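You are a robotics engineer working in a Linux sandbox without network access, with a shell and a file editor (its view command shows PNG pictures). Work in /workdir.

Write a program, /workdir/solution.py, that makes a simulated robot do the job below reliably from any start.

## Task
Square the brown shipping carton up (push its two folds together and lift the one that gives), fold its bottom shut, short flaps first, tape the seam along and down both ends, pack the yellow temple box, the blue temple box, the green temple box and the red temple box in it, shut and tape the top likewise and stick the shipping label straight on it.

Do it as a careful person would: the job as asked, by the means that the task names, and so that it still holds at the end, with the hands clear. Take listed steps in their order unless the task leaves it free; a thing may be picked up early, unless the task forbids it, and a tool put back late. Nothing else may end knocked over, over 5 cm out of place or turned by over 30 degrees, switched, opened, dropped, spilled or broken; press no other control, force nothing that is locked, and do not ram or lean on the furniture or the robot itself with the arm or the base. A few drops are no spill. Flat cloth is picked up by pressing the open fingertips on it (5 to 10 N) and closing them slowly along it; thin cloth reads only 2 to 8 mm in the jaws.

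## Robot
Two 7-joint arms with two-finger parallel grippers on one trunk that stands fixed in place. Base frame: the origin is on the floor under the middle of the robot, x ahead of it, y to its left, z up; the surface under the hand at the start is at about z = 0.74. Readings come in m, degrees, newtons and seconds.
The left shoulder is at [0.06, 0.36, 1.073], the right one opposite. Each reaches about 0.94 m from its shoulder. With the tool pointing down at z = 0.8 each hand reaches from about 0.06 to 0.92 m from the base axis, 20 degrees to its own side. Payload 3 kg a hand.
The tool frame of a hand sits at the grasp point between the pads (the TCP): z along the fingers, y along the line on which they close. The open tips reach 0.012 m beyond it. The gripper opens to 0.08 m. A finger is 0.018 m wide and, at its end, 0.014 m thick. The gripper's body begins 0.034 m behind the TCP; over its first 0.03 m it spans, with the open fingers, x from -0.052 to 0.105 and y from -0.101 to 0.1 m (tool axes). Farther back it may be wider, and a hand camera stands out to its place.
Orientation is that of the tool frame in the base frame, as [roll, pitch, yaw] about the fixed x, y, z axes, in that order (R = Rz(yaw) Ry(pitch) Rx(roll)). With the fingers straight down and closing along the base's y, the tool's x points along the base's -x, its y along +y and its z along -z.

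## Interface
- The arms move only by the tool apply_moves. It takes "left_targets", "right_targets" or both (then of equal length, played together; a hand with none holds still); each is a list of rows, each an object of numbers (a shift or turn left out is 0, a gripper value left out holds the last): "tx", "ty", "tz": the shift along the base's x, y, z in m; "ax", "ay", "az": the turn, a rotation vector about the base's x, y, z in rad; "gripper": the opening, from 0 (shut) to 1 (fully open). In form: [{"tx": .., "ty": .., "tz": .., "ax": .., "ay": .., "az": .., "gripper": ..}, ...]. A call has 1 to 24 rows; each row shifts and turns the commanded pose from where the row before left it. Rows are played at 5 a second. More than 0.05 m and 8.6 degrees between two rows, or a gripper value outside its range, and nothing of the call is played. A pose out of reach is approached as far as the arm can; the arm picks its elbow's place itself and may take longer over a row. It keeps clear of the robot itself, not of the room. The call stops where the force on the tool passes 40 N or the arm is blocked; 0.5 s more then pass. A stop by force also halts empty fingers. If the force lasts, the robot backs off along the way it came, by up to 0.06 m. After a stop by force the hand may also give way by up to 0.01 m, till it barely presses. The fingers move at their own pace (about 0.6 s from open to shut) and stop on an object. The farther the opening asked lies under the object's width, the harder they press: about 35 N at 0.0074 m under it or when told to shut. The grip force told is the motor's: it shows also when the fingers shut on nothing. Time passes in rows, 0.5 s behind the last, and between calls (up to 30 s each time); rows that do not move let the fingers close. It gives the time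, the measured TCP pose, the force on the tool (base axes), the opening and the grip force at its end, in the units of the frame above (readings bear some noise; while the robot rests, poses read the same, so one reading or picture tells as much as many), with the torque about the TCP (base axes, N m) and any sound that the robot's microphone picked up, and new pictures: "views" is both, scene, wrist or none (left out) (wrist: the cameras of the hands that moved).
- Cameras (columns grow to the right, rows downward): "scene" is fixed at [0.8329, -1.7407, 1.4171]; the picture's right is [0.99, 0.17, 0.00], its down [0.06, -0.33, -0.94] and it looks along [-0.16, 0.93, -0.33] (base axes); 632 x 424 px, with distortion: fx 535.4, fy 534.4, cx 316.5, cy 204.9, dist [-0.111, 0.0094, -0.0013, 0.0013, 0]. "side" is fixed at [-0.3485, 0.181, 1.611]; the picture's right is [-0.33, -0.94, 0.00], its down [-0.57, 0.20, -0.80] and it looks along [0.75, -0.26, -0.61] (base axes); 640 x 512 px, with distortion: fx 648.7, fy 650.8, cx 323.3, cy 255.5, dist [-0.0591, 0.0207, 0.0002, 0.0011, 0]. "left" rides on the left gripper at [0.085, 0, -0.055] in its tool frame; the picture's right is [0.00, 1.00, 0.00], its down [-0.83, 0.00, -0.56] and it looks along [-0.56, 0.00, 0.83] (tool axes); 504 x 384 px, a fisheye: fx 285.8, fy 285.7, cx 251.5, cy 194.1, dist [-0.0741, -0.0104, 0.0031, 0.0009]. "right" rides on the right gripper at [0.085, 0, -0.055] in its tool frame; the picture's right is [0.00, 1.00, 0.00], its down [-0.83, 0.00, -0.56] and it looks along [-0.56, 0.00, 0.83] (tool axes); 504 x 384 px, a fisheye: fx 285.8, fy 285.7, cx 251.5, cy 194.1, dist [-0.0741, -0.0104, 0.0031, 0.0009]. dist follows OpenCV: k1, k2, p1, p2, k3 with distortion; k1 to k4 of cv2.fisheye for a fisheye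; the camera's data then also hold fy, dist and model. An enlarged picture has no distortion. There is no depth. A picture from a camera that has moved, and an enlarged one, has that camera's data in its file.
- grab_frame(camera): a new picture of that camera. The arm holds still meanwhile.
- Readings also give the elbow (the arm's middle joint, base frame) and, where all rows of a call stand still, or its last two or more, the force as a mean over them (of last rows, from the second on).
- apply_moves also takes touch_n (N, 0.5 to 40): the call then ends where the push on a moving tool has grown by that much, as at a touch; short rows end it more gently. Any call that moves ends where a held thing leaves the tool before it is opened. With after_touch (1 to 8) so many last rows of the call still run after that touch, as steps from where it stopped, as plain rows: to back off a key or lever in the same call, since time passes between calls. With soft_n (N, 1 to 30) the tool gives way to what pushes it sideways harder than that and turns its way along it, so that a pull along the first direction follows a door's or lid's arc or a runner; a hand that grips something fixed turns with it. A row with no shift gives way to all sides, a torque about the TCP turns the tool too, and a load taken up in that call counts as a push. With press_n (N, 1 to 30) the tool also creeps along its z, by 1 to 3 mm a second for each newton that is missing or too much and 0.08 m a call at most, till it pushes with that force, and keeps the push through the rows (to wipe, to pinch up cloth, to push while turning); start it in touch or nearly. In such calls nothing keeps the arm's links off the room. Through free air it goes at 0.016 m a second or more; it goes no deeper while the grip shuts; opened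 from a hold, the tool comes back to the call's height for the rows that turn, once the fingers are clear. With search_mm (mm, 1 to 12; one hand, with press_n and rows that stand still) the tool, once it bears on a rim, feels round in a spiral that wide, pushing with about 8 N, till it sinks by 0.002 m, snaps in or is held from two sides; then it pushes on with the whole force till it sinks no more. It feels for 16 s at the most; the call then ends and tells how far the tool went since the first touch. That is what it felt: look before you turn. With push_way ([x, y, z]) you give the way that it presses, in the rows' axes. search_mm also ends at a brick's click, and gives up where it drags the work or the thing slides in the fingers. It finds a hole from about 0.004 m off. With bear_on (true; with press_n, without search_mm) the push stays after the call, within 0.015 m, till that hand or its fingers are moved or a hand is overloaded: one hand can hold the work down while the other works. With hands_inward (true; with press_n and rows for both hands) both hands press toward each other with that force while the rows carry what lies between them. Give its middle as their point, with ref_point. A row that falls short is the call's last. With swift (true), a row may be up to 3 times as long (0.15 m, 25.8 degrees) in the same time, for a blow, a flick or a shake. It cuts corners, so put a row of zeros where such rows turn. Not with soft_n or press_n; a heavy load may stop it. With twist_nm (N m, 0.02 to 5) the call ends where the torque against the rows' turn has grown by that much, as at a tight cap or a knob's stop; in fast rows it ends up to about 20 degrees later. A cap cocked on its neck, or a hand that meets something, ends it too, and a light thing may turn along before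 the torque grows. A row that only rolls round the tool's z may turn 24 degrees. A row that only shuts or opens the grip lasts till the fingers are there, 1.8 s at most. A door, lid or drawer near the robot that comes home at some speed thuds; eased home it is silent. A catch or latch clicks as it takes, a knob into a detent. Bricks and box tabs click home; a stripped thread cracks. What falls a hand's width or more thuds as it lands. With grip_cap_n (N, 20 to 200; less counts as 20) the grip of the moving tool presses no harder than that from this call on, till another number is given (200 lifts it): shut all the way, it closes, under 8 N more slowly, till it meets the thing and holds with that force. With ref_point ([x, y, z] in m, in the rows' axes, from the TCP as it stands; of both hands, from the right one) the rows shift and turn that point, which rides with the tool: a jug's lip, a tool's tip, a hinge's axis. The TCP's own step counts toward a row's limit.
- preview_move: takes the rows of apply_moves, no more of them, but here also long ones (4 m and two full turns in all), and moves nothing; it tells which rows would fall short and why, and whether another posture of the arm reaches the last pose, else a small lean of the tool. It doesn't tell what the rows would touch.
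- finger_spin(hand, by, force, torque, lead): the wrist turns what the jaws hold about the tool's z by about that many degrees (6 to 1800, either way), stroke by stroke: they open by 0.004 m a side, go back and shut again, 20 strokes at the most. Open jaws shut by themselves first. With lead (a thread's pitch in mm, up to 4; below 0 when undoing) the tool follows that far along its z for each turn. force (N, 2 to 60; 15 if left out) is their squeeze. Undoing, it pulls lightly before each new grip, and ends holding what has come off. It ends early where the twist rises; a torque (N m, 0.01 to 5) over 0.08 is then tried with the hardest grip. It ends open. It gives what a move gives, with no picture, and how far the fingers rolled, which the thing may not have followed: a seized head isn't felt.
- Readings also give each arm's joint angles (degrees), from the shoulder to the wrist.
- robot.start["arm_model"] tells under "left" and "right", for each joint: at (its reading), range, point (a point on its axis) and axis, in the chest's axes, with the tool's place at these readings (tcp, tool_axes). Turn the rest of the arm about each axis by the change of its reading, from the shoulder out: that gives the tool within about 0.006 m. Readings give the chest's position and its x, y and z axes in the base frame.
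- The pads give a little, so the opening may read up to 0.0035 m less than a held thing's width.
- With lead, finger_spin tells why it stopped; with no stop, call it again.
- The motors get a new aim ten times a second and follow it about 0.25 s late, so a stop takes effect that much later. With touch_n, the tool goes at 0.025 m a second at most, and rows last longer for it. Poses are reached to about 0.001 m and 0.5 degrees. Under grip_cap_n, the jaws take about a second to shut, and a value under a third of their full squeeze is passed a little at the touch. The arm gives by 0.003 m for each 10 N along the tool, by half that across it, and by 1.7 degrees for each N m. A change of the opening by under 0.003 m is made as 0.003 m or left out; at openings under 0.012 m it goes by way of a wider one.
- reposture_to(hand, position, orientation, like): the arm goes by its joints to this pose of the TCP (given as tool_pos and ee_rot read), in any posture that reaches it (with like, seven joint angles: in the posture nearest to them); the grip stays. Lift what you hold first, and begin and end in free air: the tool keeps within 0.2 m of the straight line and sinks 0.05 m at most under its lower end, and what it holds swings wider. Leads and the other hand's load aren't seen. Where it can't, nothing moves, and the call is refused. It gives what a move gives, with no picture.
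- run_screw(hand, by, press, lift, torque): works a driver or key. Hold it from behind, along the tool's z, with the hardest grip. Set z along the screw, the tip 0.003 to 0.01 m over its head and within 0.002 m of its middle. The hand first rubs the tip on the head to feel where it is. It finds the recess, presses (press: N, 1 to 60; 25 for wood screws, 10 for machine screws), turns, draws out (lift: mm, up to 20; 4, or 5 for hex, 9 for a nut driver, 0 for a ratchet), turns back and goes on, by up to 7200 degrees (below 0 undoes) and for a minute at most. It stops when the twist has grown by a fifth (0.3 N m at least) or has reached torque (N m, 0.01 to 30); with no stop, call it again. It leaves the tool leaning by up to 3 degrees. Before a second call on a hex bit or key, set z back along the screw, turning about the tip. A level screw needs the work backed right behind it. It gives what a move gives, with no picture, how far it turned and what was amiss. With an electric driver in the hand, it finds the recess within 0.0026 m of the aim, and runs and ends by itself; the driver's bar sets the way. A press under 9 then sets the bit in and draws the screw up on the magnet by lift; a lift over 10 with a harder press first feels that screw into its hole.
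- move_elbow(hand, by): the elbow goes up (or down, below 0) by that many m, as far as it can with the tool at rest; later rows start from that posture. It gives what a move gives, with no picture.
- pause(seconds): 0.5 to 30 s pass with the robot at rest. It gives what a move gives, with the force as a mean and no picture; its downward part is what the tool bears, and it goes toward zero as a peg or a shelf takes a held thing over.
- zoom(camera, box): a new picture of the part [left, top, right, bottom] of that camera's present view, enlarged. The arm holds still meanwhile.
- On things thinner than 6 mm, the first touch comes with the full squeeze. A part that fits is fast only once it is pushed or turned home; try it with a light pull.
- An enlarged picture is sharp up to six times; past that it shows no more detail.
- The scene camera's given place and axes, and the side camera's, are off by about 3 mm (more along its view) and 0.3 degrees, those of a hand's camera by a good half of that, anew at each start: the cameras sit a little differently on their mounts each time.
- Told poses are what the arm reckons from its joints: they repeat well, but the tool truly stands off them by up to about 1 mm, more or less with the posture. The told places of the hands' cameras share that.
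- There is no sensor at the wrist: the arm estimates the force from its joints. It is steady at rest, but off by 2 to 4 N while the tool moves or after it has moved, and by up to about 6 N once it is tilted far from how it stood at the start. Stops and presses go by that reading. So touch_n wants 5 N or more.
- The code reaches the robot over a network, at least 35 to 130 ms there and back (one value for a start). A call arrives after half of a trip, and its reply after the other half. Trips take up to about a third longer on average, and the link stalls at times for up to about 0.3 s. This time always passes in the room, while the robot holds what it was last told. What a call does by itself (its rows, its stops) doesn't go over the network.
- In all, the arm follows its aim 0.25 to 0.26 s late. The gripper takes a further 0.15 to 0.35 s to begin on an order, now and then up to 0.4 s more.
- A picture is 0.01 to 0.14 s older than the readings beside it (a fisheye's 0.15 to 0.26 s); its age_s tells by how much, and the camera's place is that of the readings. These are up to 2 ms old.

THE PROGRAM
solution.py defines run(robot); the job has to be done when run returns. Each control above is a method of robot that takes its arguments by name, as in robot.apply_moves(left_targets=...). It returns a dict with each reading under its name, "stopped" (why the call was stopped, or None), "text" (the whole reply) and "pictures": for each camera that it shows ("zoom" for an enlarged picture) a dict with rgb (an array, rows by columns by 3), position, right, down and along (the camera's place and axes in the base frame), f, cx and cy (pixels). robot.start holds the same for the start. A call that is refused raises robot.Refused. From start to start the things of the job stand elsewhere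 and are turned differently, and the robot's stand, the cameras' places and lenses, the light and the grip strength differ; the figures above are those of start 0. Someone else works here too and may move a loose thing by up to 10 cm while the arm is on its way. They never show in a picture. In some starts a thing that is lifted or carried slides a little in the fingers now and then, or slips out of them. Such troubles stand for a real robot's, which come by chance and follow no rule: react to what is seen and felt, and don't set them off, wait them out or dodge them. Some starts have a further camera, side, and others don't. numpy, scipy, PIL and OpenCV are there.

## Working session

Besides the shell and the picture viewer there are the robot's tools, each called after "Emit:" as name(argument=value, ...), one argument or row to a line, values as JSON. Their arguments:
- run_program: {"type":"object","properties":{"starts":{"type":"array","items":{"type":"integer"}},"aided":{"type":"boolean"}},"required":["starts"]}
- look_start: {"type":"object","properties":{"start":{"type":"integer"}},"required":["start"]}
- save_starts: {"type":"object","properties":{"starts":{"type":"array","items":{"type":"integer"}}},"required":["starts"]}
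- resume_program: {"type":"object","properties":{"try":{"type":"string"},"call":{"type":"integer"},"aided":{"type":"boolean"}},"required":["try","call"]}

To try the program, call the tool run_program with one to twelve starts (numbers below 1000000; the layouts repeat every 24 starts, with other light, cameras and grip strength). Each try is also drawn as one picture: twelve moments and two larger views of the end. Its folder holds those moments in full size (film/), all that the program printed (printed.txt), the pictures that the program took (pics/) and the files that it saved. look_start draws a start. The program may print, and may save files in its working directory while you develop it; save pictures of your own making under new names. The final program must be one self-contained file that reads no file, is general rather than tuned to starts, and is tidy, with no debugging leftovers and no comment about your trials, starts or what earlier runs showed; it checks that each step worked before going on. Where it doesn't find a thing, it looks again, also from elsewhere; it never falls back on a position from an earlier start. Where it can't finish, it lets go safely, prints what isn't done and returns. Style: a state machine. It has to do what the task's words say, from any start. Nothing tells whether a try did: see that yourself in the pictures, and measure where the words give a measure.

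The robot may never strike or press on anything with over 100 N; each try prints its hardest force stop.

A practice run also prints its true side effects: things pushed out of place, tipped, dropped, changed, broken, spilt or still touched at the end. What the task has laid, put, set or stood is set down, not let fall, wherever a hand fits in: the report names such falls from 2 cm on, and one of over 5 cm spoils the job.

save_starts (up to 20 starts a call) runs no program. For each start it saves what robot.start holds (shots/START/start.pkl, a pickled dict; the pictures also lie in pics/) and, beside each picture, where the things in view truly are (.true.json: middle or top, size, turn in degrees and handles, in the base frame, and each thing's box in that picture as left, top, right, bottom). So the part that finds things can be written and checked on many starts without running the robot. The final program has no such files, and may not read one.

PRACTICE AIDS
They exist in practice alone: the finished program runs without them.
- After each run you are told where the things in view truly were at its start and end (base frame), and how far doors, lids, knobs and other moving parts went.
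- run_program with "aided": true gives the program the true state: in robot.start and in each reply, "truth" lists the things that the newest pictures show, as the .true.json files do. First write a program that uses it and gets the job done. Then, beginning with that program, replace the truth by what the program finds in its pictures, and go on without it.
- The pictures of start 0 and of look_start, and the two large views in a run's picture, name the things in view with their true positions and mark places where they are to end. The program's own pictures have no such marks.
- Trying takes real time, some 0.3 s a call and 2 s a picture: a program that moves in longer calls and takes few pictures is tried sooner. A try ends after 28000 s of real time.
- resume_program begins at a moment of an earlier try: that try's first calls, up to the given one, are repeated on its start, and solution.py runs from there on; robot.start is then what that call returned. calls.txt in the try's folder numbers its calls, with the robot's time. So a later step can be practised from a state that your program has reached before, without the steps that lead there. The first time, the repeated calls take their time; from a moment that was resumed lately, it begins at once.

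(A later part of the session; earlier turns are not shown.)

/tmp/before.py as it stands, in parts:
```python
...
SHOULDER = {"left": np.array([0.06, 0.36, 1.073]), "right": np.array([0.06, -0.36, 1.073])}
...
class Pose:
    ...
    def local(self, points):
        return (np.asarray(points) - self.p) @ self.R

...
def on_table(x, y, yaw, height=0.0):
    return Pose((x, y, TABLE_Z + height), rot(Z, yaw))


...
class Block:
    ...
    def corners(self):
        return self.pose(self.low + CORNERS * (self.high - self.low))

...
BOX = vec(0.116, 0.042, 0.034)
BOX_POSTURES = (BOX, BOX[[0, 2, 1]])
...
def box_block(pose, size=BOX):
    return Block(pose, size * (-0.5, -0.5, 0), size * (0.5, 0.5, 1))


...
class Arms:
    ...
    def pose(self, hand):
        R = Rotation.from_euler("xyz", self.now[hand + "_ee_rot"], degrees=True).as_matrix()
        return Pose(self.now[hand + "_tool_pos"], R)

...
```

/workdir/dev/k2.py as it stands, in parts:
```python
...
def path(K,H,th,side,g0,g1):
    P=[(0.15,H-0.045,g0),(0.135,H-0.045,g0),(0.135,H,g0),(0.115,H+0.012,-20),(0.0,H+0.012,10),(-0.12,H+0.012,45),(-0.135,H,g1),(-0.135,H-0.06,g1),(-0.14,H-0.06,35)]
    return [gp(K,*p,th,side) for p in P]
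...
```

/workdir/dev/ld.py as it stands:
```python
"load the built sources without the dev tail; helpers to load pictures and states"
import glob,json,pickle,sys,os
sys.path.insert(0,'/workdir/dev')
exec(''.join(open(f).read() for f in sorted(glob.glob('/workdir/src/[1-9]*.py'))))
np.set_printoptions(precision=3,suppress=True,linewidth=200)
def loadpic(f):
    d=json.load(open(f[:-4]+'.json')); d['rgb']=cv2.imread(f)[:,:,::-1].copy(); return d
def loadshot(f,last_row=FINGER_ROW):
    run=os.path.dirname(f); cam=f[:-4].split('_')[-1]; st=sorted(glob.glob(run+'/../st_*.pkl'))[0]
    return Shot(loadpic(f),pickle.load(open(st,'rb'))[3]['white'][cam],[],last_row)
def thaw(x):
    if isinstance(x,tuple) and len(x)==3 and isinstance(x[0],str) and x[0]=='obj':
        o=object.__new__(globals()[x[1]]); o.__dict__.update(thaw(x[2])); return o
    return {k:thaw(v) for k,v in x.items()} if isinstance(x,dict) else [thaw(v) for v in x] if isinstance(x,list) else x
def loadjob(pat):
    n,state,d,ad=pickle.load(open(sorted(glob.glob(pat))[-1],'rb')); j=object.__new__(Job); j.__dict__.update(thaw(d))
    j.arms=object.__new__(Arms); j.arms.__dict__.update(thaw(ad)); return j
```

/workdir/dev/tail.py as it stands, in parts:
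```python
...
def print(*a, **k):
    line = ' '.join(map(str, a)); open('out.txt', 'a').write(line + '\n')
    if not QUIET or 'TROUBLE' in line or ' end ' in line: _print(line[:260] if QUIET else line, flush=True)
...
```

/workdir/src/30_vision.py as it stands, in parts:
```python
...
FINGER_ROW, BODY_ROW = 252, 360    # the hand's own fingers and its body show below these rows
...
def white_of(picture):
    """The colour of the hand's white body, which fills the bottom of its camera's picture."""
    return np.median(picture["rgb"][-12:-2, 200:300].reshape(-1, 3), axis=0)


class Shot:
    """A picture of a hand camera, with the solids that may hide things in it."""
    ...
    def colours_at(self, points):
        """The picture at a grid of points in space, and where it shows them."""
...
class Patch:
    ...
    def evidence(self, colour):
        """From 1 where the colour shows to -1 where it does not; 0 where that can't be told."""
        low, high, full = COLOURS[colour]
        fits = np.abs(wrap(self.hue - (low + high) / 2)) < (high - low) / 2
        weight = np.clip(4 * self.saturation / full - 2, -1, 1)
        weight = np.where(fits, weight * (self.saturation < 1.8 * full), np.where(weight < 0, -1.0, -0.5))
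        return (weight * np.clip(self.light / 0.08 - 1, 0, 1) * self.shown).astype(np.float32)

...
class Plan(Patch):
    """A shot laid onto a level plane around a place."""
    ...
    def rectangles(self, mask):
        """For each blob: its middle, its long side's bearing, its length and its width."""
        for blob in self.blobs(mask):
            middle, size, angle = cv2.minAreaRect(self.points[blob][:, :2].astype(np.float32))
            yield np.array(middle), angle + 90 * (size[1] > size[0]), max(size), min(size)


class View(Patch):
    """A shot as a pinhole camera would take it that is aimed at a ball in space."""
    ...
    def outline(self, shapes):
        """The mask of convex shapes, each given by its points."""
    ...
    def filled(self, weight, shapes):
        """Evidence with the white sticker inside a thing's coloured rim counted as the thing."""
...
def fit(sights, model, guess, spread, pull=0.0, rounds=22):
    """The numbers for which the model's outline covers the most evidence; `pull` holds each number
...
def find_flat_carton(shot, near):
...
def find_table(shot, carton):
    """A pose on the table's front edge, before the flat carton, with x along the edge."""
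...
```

View /workdir/dev/m.png

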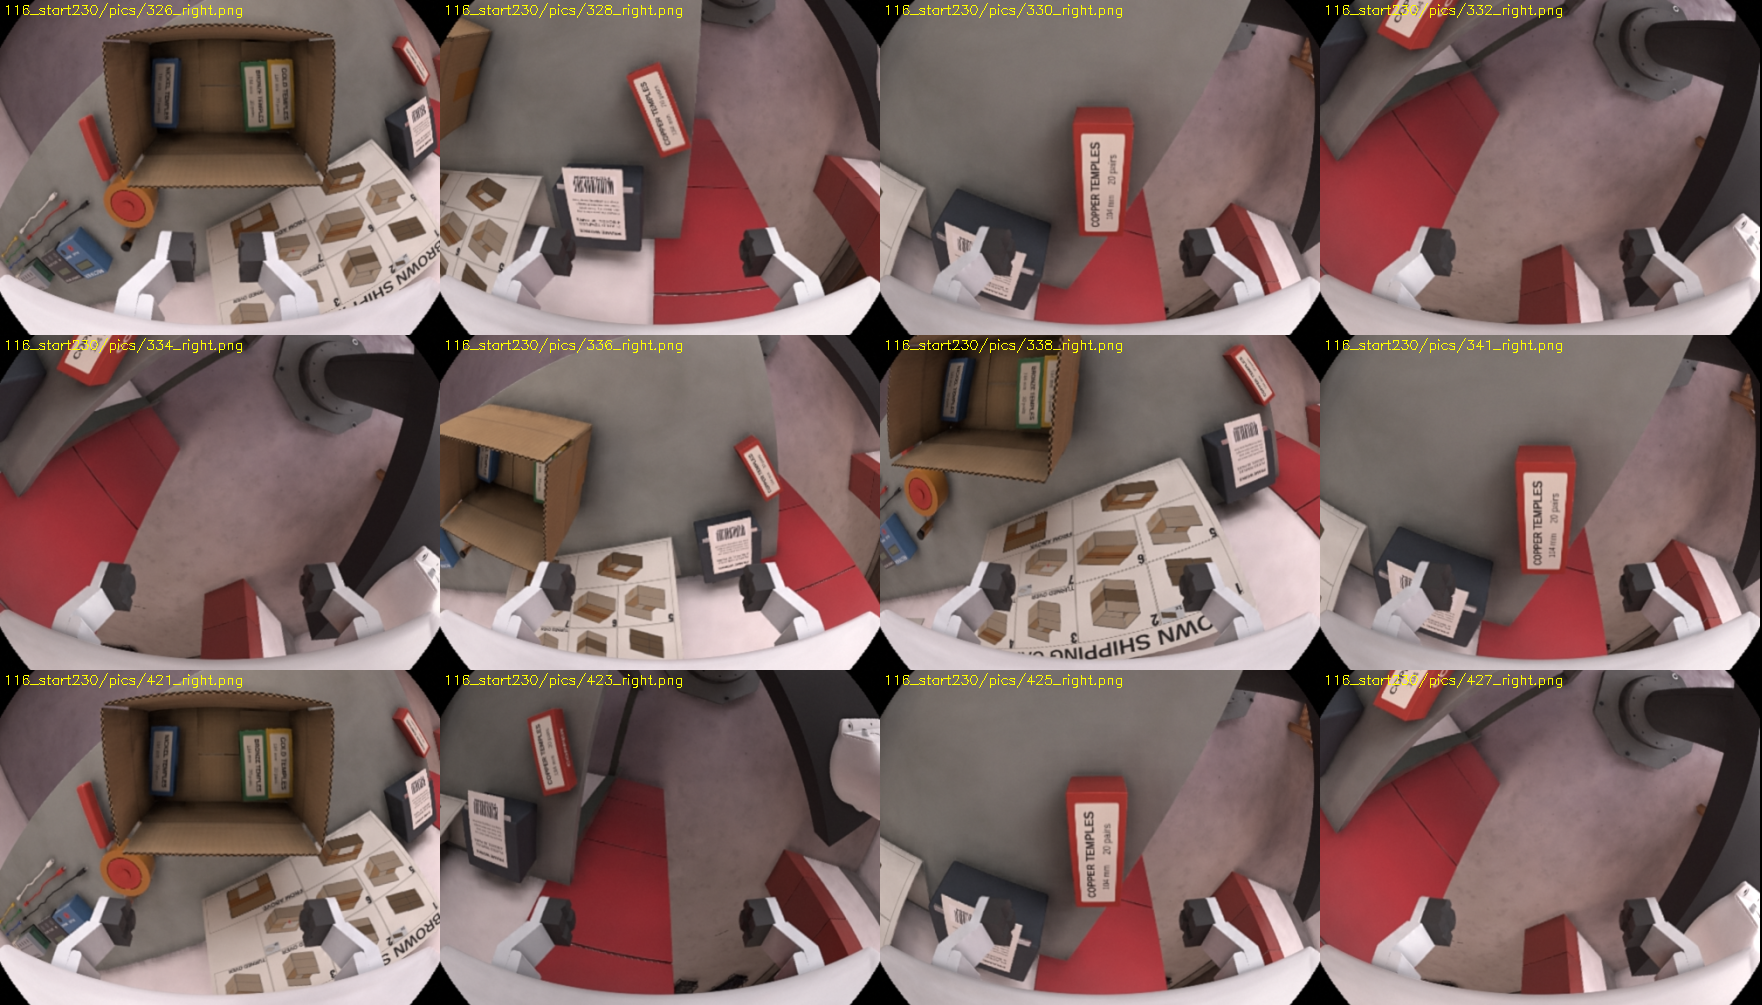

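```bash
cd /workdir && sed -n 1,255p src/30_vision.py
```

```text
# ---------------------------------------------------------------- vision

FINGER_ROW, BODY_ROW = 252, 360    # the hand's own fingers and its body show below these rows

# A colour is a range of hues and a saturation, in logarithmic chroma against the robot's white.
COLOURS = {"brown": (36, 70, 0.40), "yellow": (71, 100, 0.90), "green": (130, 175, 0.62),
           "blue": (195, 240, 0.58), "red": (-2, 22, 0.85), "orange": (22, 74, 1.02)}
# In the carton the walls tint the light, so there a colour is told by its chroma against the board's.
TINTS = {"board": (0, 0), "sticker": (-0.17, -0.25),
         "yellow": (0.06, 0.62), "blue": (-0.52, -0.62), "green": (-0.62, 0), "red": (0.56, -0.23)}


def white_of(picture):
    """The colour of the hand's white body, which fills the bottom of its camera's picture."""
    return np.median(picture["rgb"][-12:-2, 200:300].reshape(-1, 3), axis=0)


class Shot:
    """A picture of a hand camera, with the solids that may hide things in it."""

    def __init__(self, picture, white, hiding=(), last_row=FINGER_ROW):
        self.picture, self.white, self.hiding, self.last_row = picture, white, list(hiding), last_row
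        self.pose = Pose(picture["position"], np.column_stack([picture[k] for k in ("right", "down", "along")]))

    def colours_at(self, points):
        """The picture at a grid of points in space, and where it shows them."""
        cam, c = self.picture, self.pose.local(points)
        radius = np.hypot(c[..., 0], c[..., 1]) + 1e-12
        angle = np.arctan2(radius, c[..., 2])
        scale = angle * np.polyval([*cam["dist"][::-1], 1], angle ** 2) / radius
        u = (cam["cx"] + cam["f"] * scale * c[..., 0]).astype(np.float32)
        v = (cam["cy"] + cam["fy"] * scale * c[..., 1]).astype(np.float32)
        rgb = cv2.GaussianBlur(cam["rgb"].astype(np.float32), (0, 0), 0.7)
        shown = ((u > 1) & (u < rgb.shape[1] - 2) & (v > 1) & (v < self.last_row)
                 & (np.hypot(u - cam["cx"], v - cam["cy"]) < 0.505 * rgb.shape[1]))
        return cv2.remap(rgb, u, v, cv2.INTER_LINEAR), shown


class Patch:
    """Part of a shot, resampled at a grid of points in space."""

    def __init__(self, shot, points):
        self.points = points
        rgb, self.shown = shot.colours_at(points)
        level = np.log((rgb + 4) / (shot.white + 4))
        self.warm, self.yellowish = level[..., 0] - level[..., 1], level[..., 1] - level[..., 2]
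        self.hue = np.degrees(np.arctan2(self.yellowish, self.warm))
        self.saturation = np.hypot(self.warm, self.yellowish)
        self.light = (rgb / shot.white).max(axis=-1)

    def evidence(self, colour):
        """From 1 where the colour shows to -1 where it does not; 0 where that can't be told."""
        low, high, full = COLOURS[colour]
        fits = np.abs(wrap(self.hue - (low + high) / 2)) < (high - low) / 2
        weight = np.clip(4 * self.saturation / full - 2, -1, 1)
        weight = np.where(fits, weight * (self.saturation < 1.8 * full), np.where(weight < 0, -1.0, -0.5))
        return (weight * np.clip(self.light / 0.08 - 1, 0, 1) * self.shown).astype(np.float32)

    def blobs(self, mask):
        """The pixels of each connected part of a mask, largest first."""
        mask = cv2.morphologyEx(mask.astype(np.uint8), cv2.MORPH_OPEN, np.ones((2, 2), np.uint8))
        count, labels, stats, _ = cv2.connectedComponentsWithStats(mask)
        return [labels == i for i in sorted(range(1, count), key=lambda i: -stats[i, cv2.CC_STAT_AREA])[:8]]


class Plan(Patch):
    """A shot laid onto a level plane around a place."""
    CELL = 0.002

    def __init__(self, shot, middle, half):
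        steps = np.arange(-half, half, self.CELL)
        x, y = np.meshgrid(steps, steps)
        super().__init__(shot, middle + np.dstack([x, y, 0 * x]))

    def rectangles(self, mask):
        """For each blob: its middle, its long side's bearing, its length and its width."""
        for blob in self.blobs(mask):
            middle, size, angle = cv2.minAreaRect(self.points[blob][:, :2].astype(np.float32))
            yield np.array(middle), angle + 90 * (size[1] > size[0]), max(size), min(size)


class View(Patch):
    """A shot as a pinhole camera would take it that is aimed at a ball in space."""
    SIZE = 560

    def __init__(self, shot, middle, radius, rim=0.0):
        along = unit(middle - shot.pose.p)
        right = unit(np.cross(shot.pose.R[:, 1], along))
        self.pose = Pose(shot.pose.p, np.column_stack([right, np.cross(along, right), along]))
        self.focal = self.SIZE / 2 / np.tan(np.arcsin(min(radius / np.linalg.norm(middle - shot.pose.p), 0.85)))
        self.enlarged = self.focal / shot.picture["f"]
        self.zoom = shot.picture["f"] / np.linalg.norm(middle - shot.pose.p)      # camera pixels in a metre
        self.blur = max(1.5, rim * self.zoom)      # an outline can't be told within so many of them
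        steps = (np.arange(self.SIZE) - self.SIZE / 2) / self.focal
        x, y = np.meshgrid(steps, steps)
        super().__init__(shot, self.pose(np.dstack([x, y, 1 + 0 * x])))
        self.shown &= self.outline(shot.hiding) == 0

    def outline(self, shapes):
        """The mask of convex shapes, each given by its points."""
        mask = np.zeros((self.SIZE, self.SIZE), np.uint8)
        for points in shapes:
            c = self.pose.local(points)
            if c[:, 2].max() > 0.02:
                pixels = c[:, :2] / np.maximum(c[:, 2:], 0.02) * self.focal + self.SIZE / 2
                cv2.fillConvexPoly(mask, cv2.convexHull(np.round(pixels * 16).astype(np.int32)), 1, shift=4)
        return mask

    def filled(self, weight, shapes):
        """Evidence with the white sticker inside a thing's coloured rim counted as the thing."""
        inside = self.outline(shapes) > 0
        parts = [b & inside for b in self.blobs(weight > 0.3) if (b & inside).sum() > 0.4 * b.sum()]
        if not parts:
            return weight
        core = hull_of(parts)
        paper = np.percentile(self.light[core], 95)
        white = cv2.morphologyEx(((self.light > 0.8 * paper) & (self.saturation < 0.2)).astype(np.uint8),
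                                 cv2.MORPH_CLOSE, self.brush(2))
        stickers = [b for b in self.blobs(white)
                    if (b & core).sum() > 0.35 * b.sum() and (b & inside).sum() > 0.97 * b.sum()]
        whole = hull_of(parts + [cv2.dilate(b.astype(np.uint8), self.brush(0.003 * self.zoom)) > 0 for b in stickers])
        return np.where((cv2.erode(whole.astype(np.uint8), self.brush(0.5)) > 0) & self.shown, np.float32(1), weight)

    def brush(self, radius):
        """A disc with a radius in the camera's own pixels."""
        return cv2.getStructuringElement(cv2.MORPH_ELLIPSE, (2 * int(radius * self.enlarged + 0.5) + 1,) * 2)


def hull_of(masks):
    hull = np.zeros(masks[0].shape, np.uint8)
    cv2.fillConvexPoly(hull, cv2.convexHull(cv2.findNonZero(np.any(masks, axis=0).astype(np.uint8))), 1)
    return hull > 0


def cover(sights, shapes):
    """How much evidence the shapes' outline covers in the sights: pairs of a view and its evidence."""
    masks = [view.outline(shapes) for view, _ in sights]
    return sum(cv2.mean(weight, mask)[0] * cv2.countNonZero(mask) for (_, weight), mask in zip(sights, masks))


def fit(sights, model, guess, spread, pull=0.0, rounds=22):
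    """The numbers for which the model's outline covers the most evidence; `pull` holds each number
    to its guess. It also gives how well the outline's two sides agree with the evidence, from -1 to 1."""
    guess, spread = np.array(guess, float), np.array(spread, float)

    def gain(step):
        return cover(sights, model(guess + step * spread)) - np.sum(pull * step ** 2)

    random = np.random.default_rng(0)
    n = len(guess)
    mean, cov, best = np.zeros(n), np.eye(n), (gain(np.zeros(n)), np.zeros(n))
    for _ in range(rounds + 2 * n):
        steps = random.multivariate_normal(mean, cov, 16 + 4 * n)
        gains = np.array([gain(step) for step in steps])
        elite = steps[np.argsort(-gains)[:len(steps) // 4]]
        cov = 0.5 * cov + 0.5 * (elite - mean).T @ (elite - mean) / len(elite)
        mean = elite.mean(axis=0)
        best = max(best, (gains.max(), elite[0]), key=lambda pair: pair[0])
    numbers = guess + best[1] * spread
    return numbers, agreement(sights, model(numbers))


def agreement(sights, shapes):
    """The lesser of how well a band inside and one outside the outline's blur fit the evidence."""
    inner, outer, pixels = [], [], 0
    for view, weight in sights:
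        mask, near, far = view.outline(shapes), view.brush(view.blur), view.brush(view.blur + 3)
        inner.append(weight[(cv2.erode(mask, near) > cv2.erode(mask, far)) & view.shown])
        outer.append(-weight[(cv2.dilate(mask, near) < cv2.dilate(mask, far)) & view.shown])
        pixels += min(len(inner[-1]), len(outer[-1])) / view.enlarged ** 2
    return min(np.concatenate(inner).mean(), np.concatenate(outer).mean()) if pixels > 150 else -1.0


def carton_sights(shots, middle, radius):
    views = [View(shot, middle, radius, BOARD) for shot in shots]      # the board's cut edges are dark
    return [(view, view.evidence("brown")) for view in views]


def find_flat_carton(shot, near):
    plan = Plan(shot, vec(*near[:2], TABLE_Z + 0.006), 0.6)
    for middle, angle, length, width in plan.rectangles(plan.evidence("brown") > 0.3):
        if length > 0.3 and width > 0.18:
            yaw = bearing(middle) - 45 + wrap(angle - bearing(middle) + 45, 180)
            guess = on_table(*middle, yaw)
            sights = carton_sights([shot], guess.p, 0.3)
            found, score = fit(sights, lambda q: corners_of(lying_carton(on_table(*q), 2)),
                               (*guess(-SHORT / 2, 0, 0)[:2], yaw), (0.02, 0.02, 5))
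            if score > 0.45:
                return on_table(*found)
    return None


def find_table(shot, carton):
    """A pose on the table's front edge, before the flat carton, with x along the edge."""
    plan = Plan(shot, carton(0.085, -0.1, 0), 0.4)
    place = carton.local(plan.points)
    plain = plan.shown & (plan.saturation < 0.25) & (plan.light > 0.15)
    tint = cv2.GaussianBlur(plan.warm - plan.yellowish, (0, 0), 1.5)
    beside = plain & (np.abs(place[..., 1]) < 0.05) & (np.abs(np.abs(place[..., 0] - 0.085) - 0.23) < 0.02)
    if not beside.any():
        return None
    weight = np.where(np.abs(tint - np.median(tint[beside])) < 0.08, 1, -1)
    use = plain & (np.abs(place[..., 0] - 0.085) < 0.33) & (place[..., 1] < 0.05)
    points, weight, best = plan.points[use] - carton.p, weight[use], (0, 0, 0)
    for yaw in carton.yaw + np.arange(-25, 25, 0.5):
        depth = points @ rot(Z, yaw)[:, 1]
        order = np.argsort(-depth)
        total = np.cumsum(weight[order])
        best = max(best, (total.max(), yaw, depth[order[total.argmax()]]))
    count, yaw, depth = best
    return on_table(*carton.p[:2], yaw).at(0, depth, 0) if count > 1500 and depth < -0.05 else None


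def find_label(shot, near, reach, height, yaw):
    """The white label at a height over the table, with its x within 90 degrees of yaw."""
    plan = Plan(shot, vec(*near[:2], TABLE_Z + height), reach)
    for level in (0.8, 0.68, 0.92, 0.56):
        white = ((plan.light > level) & (plan.saturation < 0.18) & plan.shown).astype(np.uint8)
        for middle, angle, length, width in plan.rectangles(cv2.morphologyEx(white, cv2.MORPH_CLOSE, np.ones((3, 3)))):
            if abs(length - LABEL[0]) > 0.02 or not -0.012 < width - LABEL[1] < 0.03:
                continue
            guess = on_table(*middle, yaw + wrap(angle - yaw, 180), height)
            view = View(shot, guess.p, 0.11)
            weight = np.clip((view.light - level) / 0.12, -1, 1)
            weight = (np.where(view.saturation < 0.2, weight, -1) * view.shown).astype(np.float32)
            weight[view.outline([guess((CORNERS - 0.5) * LABEL * 0.85)]) > 0] = 1
            found, score = fit([(view, weight)], lambda q: [on_table(*q, height)((CORNERS - 0.5) * LABEL)],
                               (*middle, guess.yaw), (0.006, 0.006, 4), rounds=14)
            if score > 0.45:
                return on_table(*found, height)
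    return None


def label_sights(shot, carton):
    """Before the carton's top, the label is what has no colour."""
    top = carton.pose.at(0, 0, carton.top)
    view = View(shot, top(0, 0, 0.02), 0.16, rim=0.003)
    view.shown &= view.outline([top((CORNERS - 0.5) * (LONG, SHORT, 0))]) > 0
    return [(view, -np.maximum(view.evidence("brown"), view.evidence("orange")))]


def bare_length(shots, carton):
    """How much of the tape's way over the carton shows no tape, which is more saturated than the board."""
    y, way = np.meshgrid(np.arange(-0.06, 0.061, 0.002), np.arange(-0.155, 0.156, 0.01))
    points = carton.pose(np.dstack([np.clip(way, -END, END), y, carton.top - np.maximum(np.abs(way) - END, 0)]))
    taped = np.zeros(len(way), bool)
    for shot in shots:
        patch = Patch(shot, points)
        middle, sides = (np.median(patch.saturation[:, part], axis=1)
                         for part in (np.abs(y[0]) < 0.013, np.abs(y[0]) > 0.037))
        facing = (np.abs(way[:, 0]) < END) | (way[:, 0] * carton.pose.local(shot.pose.p)[0] > 0)
        taped |= facing & (middle > sides + 0.15)
    return 0.01 * np.sum(~taped)
```

```bash
cd /workdir && grep -n "find_box\|self.table\b" src/*.py | cut -c1-170; sed -n 100,135p src/20_models.py; cat runs/116_start230/pics/330_right.json | head -c 900
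```

```text
src/30_vision.py:256:def find_box(shot, colour, near, reach, postures=BOX_POSTURES):
src/50_job.py:29:        self.table = self.flat = self.carton = self.label = self.gun = None
src/50_job.py:49:        foot = self.table.at(self.table.local(SHOULDER["left"])[0] + 0.66, 0.338, 0, rot(X, -16))
src/50_job.py:73:                                     or find_box(shot, colour, flat.at(-0.2, 0, 0), 0.38, postures=[BOX]))
src/50_job.py:75:                self.flat, self.table, self.label, self.boxes = flat, table, label, boxes
src/50_job.py:84:        self.boxes = {colour: find_box(shot, colour, block.pose, 0.18, postures=[BOX]) or block
src/50_job.py:89:        yaw = self.table.yaw
src/50_job.py:184:        middle_y = np.clip(flat.local(self.table(self.table.local(flat(x, 0, 0))[0], 0.15, 0))[1], -0.09, 0.06)
src/50_job.py:223:        start = self.table.local(SHOULDER["left"])[0] + 0.81
src/50_job.py:224:        return [self.table.at(start + shift, 0.133, 0, rot(Z, -15)) for shift in np.arange(0, 0.12, 0.01)]
src/50_job.py:248:        over, high = left.moved(Z * 0.05 - left.R[:, 2] * 0.03), right.moved(Z * 0.12 + self.table.R[:, 0] * 0.03)
src/50_job.py:250:        arms.fly(left=[Pose(over.p + Z * 0.05 - self.table.R[:, 0] * 0.15, aim(self.table.yaw - 80)), over],
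src/50_job.py:263:        arms.fly(left=Pose(left[-1].p + Z * 0.12 - self.table.R[:, 0] * 0.12, aim(self.table.yaw - 60)),
src/60_tape.py:27:                       self.table.local(gun(GUN_PIVOT))[1] - 0.07, 0)
src/60_tape.py:63:        if min(self.table.local(gun(spot))[1] for gun in guns) < 0.015:
src/60_tape.py:347:                 left=looking_at(carton.pose(0, 0, carton.top), 0.46, aim(self.table.yaw, 25)), rest=1)
src/70_pack.py:64:        start, others = self.table.local(self.work_poses()[0].p)[0], self.obstacles()
src/70_pack.py:72:        return max((self.table.at(start + shift, 0.13, 0, rot(Z, yaw))
src/70_pack.py:109:        found = {colour: find_box(shot, colour, block.pose, reach) for colour, block in self.boxes.items()}
src/70_pack.py:119:        places = [(self.boxes[colour].pose.p, 0.33)] + [(middle + self.table.R @ vec(x, y, 0), 0.42) for x, y in
src/70_pack.py:191:            free = min(room(touch.moved(shift)), self.table.local(there.corners())[:, 1].min(),
src/70_pack.py:215:        places = [self.table.at(x, y, 0, rot(Z, 90 + wrap(old.yaw - self.table.yaw - 90 + 90, 360) // 180 * 180))
src/70_pack.py:216:                  for x in self.table.local(self.carton.pose.p)[0] - np.arange(0.24, 0.4, 0.03)
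    across = vec(cos(shear), sin(shear), 0)
    half = vec(LONG / 2 + BOARD / 2 * sin(shear), -BOARD / 2 * cos(shear), 0) - 0.01 * across
    middle = Z * (WALL + 2 * FLAP - INSET - 0.005 + lift) - offset * across
    return pose.at(*(middle - half), aim(shear - 180, -19)), pose.at(*(middle + half), aim(shear, 10))


BOX = vec(0.116, 0.042, 0.034)
BOX_POSTURES = (BOX, BOX[[0, 2, 1]])
PACKING_PITCH = -7                 # leaning so, the hand fits the carton and its wrist clears the flaps
PACKING_ORDER = ("yellow", "blue", "green", "red")


def box_block(pose, size=BOX):
    return Block(pose, size * (-0.5, -0.5, 0), size * (0.5, 0.5, 1))


def box_grip(block, end=0, offset=0.007, pitch=PACKING_PITCH):
    return block.pose.at(0, 0, 0, rot(Z, end)).at(offset, 0, block.high[2] - 0.006, aim(0, pitch))


# The tape gun's axes: x along the handle toward the head, z up as it lies; from the handle's middle.
GUN_HEIGHT = 0.029
ROLLER, ROLLER_RADIUS = vec(0.235, -0.0325, 0), 0.012
GUN_MIDDLE = vec(0.094, 0.018, 0)
GUN_HUB = vec(0.1315, 0.0268, 0.0229)     # the middle of the roll's face
GUN_PIVOT = vec(0.16, 0.03, 0)     # it turns about this point when its handle is pushed sideways
GUN_HEEL = vec(0.085, 0.027, 0)    # and about this one when its handle is pressed down, too
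GUN_GRIP = Pose((0.045, 0, 0.004), aim(180, -29))    # here the handle's end bears on the hand's body
ROLLER_BITE = 0.0033               # pressed this far, the arm's give bears on the roller with 6 N or more
END = LONG / 2 + BOARD             # the seam's ends


def gun_shapes(pose):
    return [Block(pose, (-0.06, -0.011, -0.016), (0.065, 0.011, 0.016)).corners(),
            cylinder(pose, 0.130, 0.027, 0.0535, 0.024)]

{"position": [0.4542, -0.0016, 0.9248], "right": [-0.9312, 0.3645, -0.0034], "down": [0.2987, 0.7686, 0.5658], "along": [0.2088, 0.5258, -0.8246], "f": 285.8, "cx": 251.5, "cy": 194.1, "fy": 285.7, "dist": [-0.0741, -0.0104, 0.0031, 0.0009], "model": "fisheye", "age_s": 0.195}
```

```bash
cd /workdir && cat > dev/rb.py <<'EOF'
import sys; sys.path.insert(0,'/workdir/dev')
exec(open('/workdir/dev/ld.py').read())
run='runs/116_start230/pics/'
white=white_of(loadpic(run+'000_right.png'))
def shot_of(n):
    return Shot(loadpic(run+f'{n:03d}_right.png'),white,[],BODY_ROW)
def dbg(shot, colour, near, reach, postures=BOX_POSTURES):
    plan, results = Plan(shot, near(0, 0, 0.03), reach), []
    rims = cv2.dilate((plan.evidence(colour) > 0.2).astype(np.uint8), np.ones((3, 3), np.uint8))
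    for r in plan.rectangles(rims): print('  rect',r[0],'%.0f %.3f %.3f'%r[1:])
    guesses = [on_table(*middle, angle) for middle, angle, length, width in plan.rectangles(rims)
               if 0.05 < length < 0.22 and 0.02 < width < 0.12]
    if rims.any() and all(np.linalg.norm(guess.p - near.p) > 0.02 for guess in guesses):
        guesses.append(near)
    for guess in guesses:
        view = View(shot, guess(0, 0, 0.02), 0.12)
        sights = [(view, view.filled(view.evidence(colour), [box_block(guess, BOX + 0.02).corners()]))]
        for size in postures:
            found, score = fit(sights, lambda q: [box_block(on_table(*q), size).corners()],
                               (*guess.p[:2], guess.yaw), (0.012, 0.012, 12), pull=30, rounds=12)
            block = box_block(on_table(*found), size)
            away = np.linalg.norm(block.pose.p - near.p)
            m=view.outline([block.corners()])>0
            print('  guess',guess.p[:2],'found',found,'score %.2f away %.3f shown %.2f'%(score,away,view.shown[m].mean()),
                  'white %.2f'%((view.saturation[m]<0.25)&(view.light[m]>0.5)).mean())
if __name__=='__main__':
    near=on_table(0.505,0.085,68)
    for n in (328,330,336,338,423,425):
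        print(n, shot_of(n).pose.p); dbg(shot_of(n),'red',near,0.18 if n in (330,425) else 0.26)
EOF
python3 dev/rb.py; sed -n 40,100p src/50_job.py
```

```text
328 [0.443 0.053 1.061]
  rect [0.562 0.201] 53 0.335 0.081
  rect [0.48  0.279] 82 0.130 0.007
  rect [0.709 0.327] 45 0.028 0.006
  rect [0.343 0.339] 0 0.024 0.008
  rect [0.464 0.173] 81 0.021 0.006
  rect [0.467 0.192] 90 0.010 0.004
  rect [0.469 0.208] 90 0.006 0.004
  rect [0.521 0.245] 180 0.004 0.004
  guess [0.505 0.085] found [ 0.5    0.115 68.321] score 0.94 away 0.030 shown 1.00 white 0.54
  guess [0.505 0.085] found [ 0.498  0.114 71.866] score 0.26 away 0.030 shown 1.00 white 0.60
330 [ 0.454 -0.002  0.925]
  rect [0.541 0.173] 53 0.281 0.076
  rect [0.387 0.228] 112 0.094 0.049
  rect [0.481 0.23 ] 84 0.067 0.006
  rect [0.473 0.152] 90 0.014 0.004
  rect [0.475 0.172] 90 0.014 0.004
  rect [0.478 0.188] 90 0.010 0.006
  guess [0.387 0.228] found [  0.362   0.278 112.416] score 0.74 away 0.240 shown 1.00 white 0.05
  guess [0.387 0.228] found [  0.362   0.274 116.015] score 0.69 away 0.237 shown 1.00 white 0.02
  guess [0.505 0.085] found [ 0.499  0.116 68.304] score 0.90 away 0.031 shown 1.00 white 0.47
  guess [0.505 0.085] found [ 0.497  0.116 68.735] score 0.11 away 0.032 shown 1.00 white 0.53
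336 [ 0.467 -0.115  1.146]
  rect [0.559 0.185] 83 0.299 0.168
  rect [0.343 0.31 ] 0 0.104 0.066
  guess [0.343 0.31 ] found [ 0.338  0.375 64.834] score -0.13 away 0.335 shown 1.00 white 0.00
  guess [0.343 0.31 ] found [ 0.336  0.38  59.18 ] score -0.27 away 0.340 shown 1.00 white 0.00
  guess [0.505 0.085] found [ 0.499  0.113 68.23 ] score 0.87 away 0.029 shown 1.00 white 0.46
  guess [0.505 0.085] found [ 0.5    0.112 65.722] score 0.58 away 0.028 shown 1.00 white 0.51
338 [ 0.65  -0.119  1.147]
  rect [0.509 0.109] 68 0.128 0.062
  rect [0.596 0.29 ] 105 0.136 0.099
  rect [0.509 0.325] 68 0.040 0.016
  rect [0.675 0.32 ] 90 0.046 0.008
  rect [0.672 0.281] 90 0.024 0.006
  rect [0.471 0.088] 90 0.006 0.004
  rect [0.483 0.118] 90 0.006 0.004
  guess [0.509 0.109] found [ 0.502  0.112 67.936] score 1.00 away 0.027 shown 1.00 white 0.37
  guess [0.509 0.109] found [ 0.504  0.109 67.457] score 0.93 away 0.024 shown 1.00 white 0.39
  guess [0.596 0.29 ] found [  0.561   0.305 104.673] score 0.00 away 0.227 shown 1.00 white 0.01
  guess [0.596 0.29 ] found [  0.558   0.303 104.65 ] score -0.02 away 0.224 shown 1.00 white 0.01
  guess [0.505 0.085] found [ 0.502  0.112 68.389] score 0.99 away 0.027 shown 1.00 white 0.37
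  guess [0.505 0.085] found [ 0.504  0.109 67.891] score 0.91 away 0.024 shown 1.00 white 0.39
423 [0.354 0.158 1.069]
  rect [0.496 0.121] 68 0.122 0.061
  rect [0.544 0.26 ] 21 0.250 0.042
  rect [0.43  0.304] 63 0.089 0.007
  rect [0.657 0.313] 149 0.020 0.007
  rect [0.679 0.293] 27 0.014 0.005
  rect [0.636 0.328] 90 0.010 0.006
  rect [0.759 0.327] 180 0.008 0.008
  rect [0.399 0.243] 90 0.004 0.004
  guess [0.496 0.121] found [ 0.497  0.117 67.764] score 1.00 away 0.033 shown 1.00 white 0.39
  guess [0.496 0.121] found [ 0.495  0.118 68.098] score 0.96 away 0.035 shown 1.00 white 0.40
  guess [0.505 0.085] found [ 0.498  0.117 68.051] score 0.98 away 0.033 shown 1.00 white 0.39
  guess [0.505 0.085] found [ 0.496  0.119 68.107] score 0.83 away 0.035 shown 1.00 white 0.40
425 [0.451 0.003 0.924]
  rect [0.515 0.192] 53 0.279 0.139
  rect [0.385 0.23 ] 112 0.091 0.051
  guess [0.385 0.23 ] found [  0.36    0.281 112.773] score 0.71 away 0.244 shown 1.00 white 0.02
  guess [0.385 0.23 ] found [  0.36    0.28  116.918] score 0.57 away 0.243 shown 1.00 white 0.01
  guess [0.505 0.085] found [ 0.499  0.117 68.359] score 0.85 away 0.033 shown 1.00 white 0.47
  guess [0.505 0.085] found [ 0.497  0.117 68.419] score 0.17 away 0.033 shown 1.00 white 0.53
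    def park(self, *hands):
        """Bring hands that are in free air to rest beside the work, with the elbows up."""
        for hand in hands:
            self.arms.reposture(hand, PARKED[hand], PARKED_POSTURE[hand])

    # ---- looking

    def leaflet(self):
        """The stand of the packing leaflet at the back of the table."""
        foot = self.table.at(self.table.local(SHOULDER["left"])[0] + 0.66, 0.338, 0, rot(X, -16))
        return Block(foot, (0, 0, 0), (0.55, 0.1, 0.37))

    def obstacles(self, but=None):
        """The loose things on the table, the feeder and the leaflet."""
        return ([block for colour, block in self.boxes.items() if colour != but]
                + feeder_blocks(self.label) + gun_blocks(self.gun) + [self.leaflet()])

    def survey(self):
        """Find the flat carton, the table's edge, the tape gun, the label and the boxes."""
        arms, boxes = self.arms, {}
        flat = table = gun = label = None
        for dx, dy in ((0, 0), (0.06, -0.06), (-0.06, -0.04), (0.0, 0.08)):
            arms.fly(right=OVERVIEW["right"].moved((dx, dy, 0)), left=OVERVIEW["left"].moved((dx, dy / 2, 0)), rest=1)
            right, left = arms.shot("right"), arms.shot("left")
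            flat = flat or find_flat_carton(right, right.pose.p)
            if flat is None:
                continue
            table = table or find_table(right, flat)
            gun = gun or find_gun(right, flat(0.42, 0, 0), 0.35)
            for shot in (left, right):
                label = label or find_label(shot, flat(-0.25, 0.2, 0), 0.3, FEEDER_TOP, flat.yaw + 90)
                for colour in PACKING_ORDER:
                    boxes[colour] = (boxes.get(colour)
                                     or find_box(shot, colour, flat.at(-0.2, 0, 0), 0.38, postures=[BOX]))
            if table and gun and label and all(boxes.values()):
                self.flat, self.table, self.label, self.boxes = flat, table, label, boxes
                self.gun = self.gun_home = gun
                return "open_tube"
        raise Trouble("not all the things of the job can be seen")

    def review_boxes(self):
        """Someone may have moved a box meanwhile; the left hand looks at them again."""
        self.arms.fly(left=OVERVIEW["left"], rest=1)
        shot = self.arms.shot("left")
        self.boxes = {colour: find_box(shot, colour, block.pose, 0.18, postures=[BOX]) or block
                      for colour, block in self.boxes.items()}

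    def take_viewpoints(self, middle):
        """Both hands look at a point: the right one from the front, the left one from the left."""
        yaw = self.table.yaw
        self.arms.fly(right=looking_at(middle, 0.42, aim(yaw + 80, 5)),
                      left=looking_at(middle, 0.46, aim(yaw, 25)), rest=1)
        return [self.arms.shot(hand) for hand in SHOULDER]

    def see_lying(self, shots, spread=0.012):
        sights = carton_sights(shots, self.flat(0.08, 0, 0.03), 0.29)
        found, score = fit(sights, lambda q: corners_of(lying_carton(on_table(*q[:3]), abs(q[3]))),
                           (*self.flat.p[:2], self.flat.yaw, self.shear), (spread, spread, 3, 2 + self.shear / 3))
        require(score > 0.5, "the lying carton is not where it was")
        self.flat, self.shear = on_table(*found[:3]), abs(found[3]) if abs(found[3]) > 4.5 else 2
```

```bash
cd /workdir && cat > dev/tend.py <<'EOF'
import sys; sys.path.insert(0,'/workdir/dev')
exec(open('/workdir/dev/ld.py').read())
from multiprocessing import Pool
def one(run):
    run+='/pics/'
    right=Shot(loadpic(run+'002_right.png'),white_of(loadpic(run+'000_right.png')))
    left=Shot(loadpic(run+'003_left.png'),white_of(loadpic(run+'000_left.png')))
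    flat=find_flat_carton(right,right.pose.p); table=find_table(right,flat)
    x0=table.local(SHOULDER['left'])[0]
    x,y=np.meshgrid(np.arange(0.25,0.75,0.002),np.arange(0.5,-0.1,-0.002))
    rgb,shown=left.colours_at(table(np.dstack([x+x0,y,0*x])))
    im=(rgb*shown[...,None]).clip(0,255).astype(np.uint8)[:,:,::-1].copy()
    for c in (0.35,0.4,0.45,0.5): cv2.line(im,(int((c-0.25)/0.002),200),(int((c-0.25)/0.002),300),(0,255,0),1)
    cv2.putText(im,run.split('_start')[1][:3]+' %.0f'%table.yaw,(3,14),0,0.5,(0,255,255),1)
    return im
runs=sorted(glob.glob('runs/116_start*'))+sorted(r for r in glob.glob('runs/1*_start2[12][0-9]') if 216<=int(r[-3:])<=227 and os.path.exists(r+'/pics/003_left.png') and os.path.exists(r+'/pics/002_right.png'))[:12]
with Pool(6) as p: ims=p.map(one,runs)
while len(ims)%8: ims.append(ims[0]*0)
cv2.imwrite('dev/m.png',np.vstack([np.hstack(ims[i:i+8]) for i in range(0,len(ims),8)]))
EOF
python3 dev/tend.py; sed -n 1,200p src/90_run.py
```

```text
    # ---- mishaps

    def withdraw(self):
        """Set down the carton if it hangs by a flap, let go of it and bring both hands to rest."""
        arms = self.arms
        arms.settle(*SHOULDER)
        holding = [hand for hand in SHOULDER if arms.holds_board(hand)]
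        if holding:
            arms.move(**{hand: arms.target[hand].moved(-Z * 0.05) for hand in holding}, step=0.005, touch_n=6)
            arms.grip(**dict.fromkeys(holding, 0.034))
        rise = {hand: max(TABLE_Z + 0.34 - pose.p[2], 0.01) for hand, pose in arms.target.items()}
        arms.fly(**{hand: [within_reach(hand, pose.moved(Z * 0.01 - pose.R[:, 2] * 0.015), 0),
                           within_reach(hand, pose.moved(Z * rise[hand] - pose.R[:, 2] * 0.03))]
                    for hand, pose in arms.target.items()}, step=0.02)
        self.park("left", "right")

    def recover_erecting(self):
        """See whether the carton lies flat, lies open or stands, and go on from there."""
        self.withdraw()
        last = self.carton or Carton(self.flat.at(SHORT / 2 * cos(self.shear), 0, 0), False, max(self.shear, 30))
        shots = self.take_viewpoints(last.pose(0, 0, 0.08))
        sights = carton_sights(shots, last.pose(0, 0, 0.08), 0.34)
        lying, lying_score = fit(sights, lambda q: corners_of(lying_carton(on_table(*q[:3]), abs(q[3]))),
                                 (*last.pose(-0.07, 0, 0)[:2], last.pose.yaw, min(self.shear, 30)),
                                 (0.05, 0.05, 12, 15), rounds=34)
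        standing, score = fit(sights, lambda q: corners_of(Carton(on_table(*q[:3]), False, q[3]).boards()),
                              (*last.pose.p[:2], last.pose.yaw, last.shear), (0.05, 0.05, 12, 20), rounds=34)
        require(max(lying_score, score) > 0.3, "the carton can't be made out")
        if score > lying_score:
            self.carton = Carton(on_table(*standing[:3]), False, standing[3])
            self.see_carton(shear=4, flaps=(8, 8, 8, 8))
            return "square"
        self.carton, self.flat, self.shear = None, on_table(*lying[:3]), abs(lying[3])
        self.see_lying(shots)
        return "stand_up" if self.shear > 17 else "open_tube"

    def recover_folding(self):
        """Measure the carton and its flaps anew."""
        self.withdraw()
        shots = self.take_viewpoints(self.carton.pose(0, 0, self.carton.crease))
        for spread in (0.03, 0.012):
            self.see_carton(shots, spread, flaps=(10, 15, 10, 15), doubt=True)
        return "fold_short_flaps"

    def recover_carrying(self):
        """Set the carton down if it is still between the hands. Its tape tells whether it is turned over yet."""
        arms, old = self.arms, self.carton
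        arms.settle(*SHOULDER)
        left, right = arms.target["left"], arms.target["right"]
        if self.clamped:
            self.unclamp(max(min(left.p[2], right.p[2]) - TABLE_Z - AXIS, 0))
        self.withdraw()
        for pose in (old.pose, on_table(*(left.p + right.p)[:2] / 2, bearing(right.p - left.p))):
            self.carton, shots = Carton(pose, old.upright, 90, old.flaps), self.take_viewpoints(pose(0, 0, old.waist))
            with contextlib.suppress(Trouble):
                carton = self.see_carton(shots, spread=0.03, flaps=UNBENT)
                break
        else:
            raise Trouble("the carton has fallen over")
        self.park("left", "right")
        if self.taped and not carton.upright:
            if bare_length(shots, carton) < 0.16:
                return "turn_over"
            self.carton = Carton(carton.pose, True, carton.shear)
        return "check_packing" if self.carton.upright and self.boxes else "fold_short_flaps"

    def recover_labelling(self):
        """Go on from where the label is: on its feeder, in the jaws or on the carton."""
        self.withdraw()
        if self.label_on_feeder():
            return "take_label"
        self.label_held = not self.label_held      # it is not where it was thought to be
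        return "lay_label" if self.label_held else "press_label"

    def give_up(self):
        """Set down what the right hand holds and bring both hands clear."""
        with contextlib.suppress(Trouble):
            state = "recover_taping" if self.holds_gun() else "recover_packing"
            while self.holds_gun() or self.held:
                state = getattr(self, state)()
        with contextlib.suppress(Trouble):
            self.withdraw()


# ---------------------------------------------------------------- the state machine

RECOVERY = {state: recovery for recovery, states in {
    "recover_erecting": ("open_tube", "stand_up", "square"),
    "recover_folding": ("fold_short_flaps", "fold_long_flaps"),
    "recover_taping": ("find_gun_home", "shift_gun", "take_gun", "bring_gun", "tape_right_end", "tape_seam",
                       "tape_left_end", "return_gun", "lay_gun_down", "check_tape", "look_again_for_gun"),
    "recover_carrying": ("turn_over", "bring_back"),
    "recover_packing": ("check_packing", "pick_box", "draw_box", "shift_box", "place_box"),
    "recover_labelling": ("tidy_gun", "take_label", "lay_label", "press_label"),
}.items() for state in (recovery, *states)}
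MOST_MISHAPS, MOST_VISITS = 8, 24      # for each kind of recovery, and for each state


def run(robot):
    job, state, visits = Job(robot), "survey", collections.Counter()
    while state:
        visits[state] += 1
        if visits[state] > (MOST_MISHAPS if RECOVERY.get(state) == state else MOST_VISITS):
            state = "give_up"
        try:
            state = getattr(job, state)()
        except Trouble as trouble:
            print(f"{state}: {trouble}")
            state = RECOVERY.get(state, "give_up")
    print("Not done: " + "; ".join(job.to_do) if job.to_do else "The carton is packed, taped and labelled.")
```

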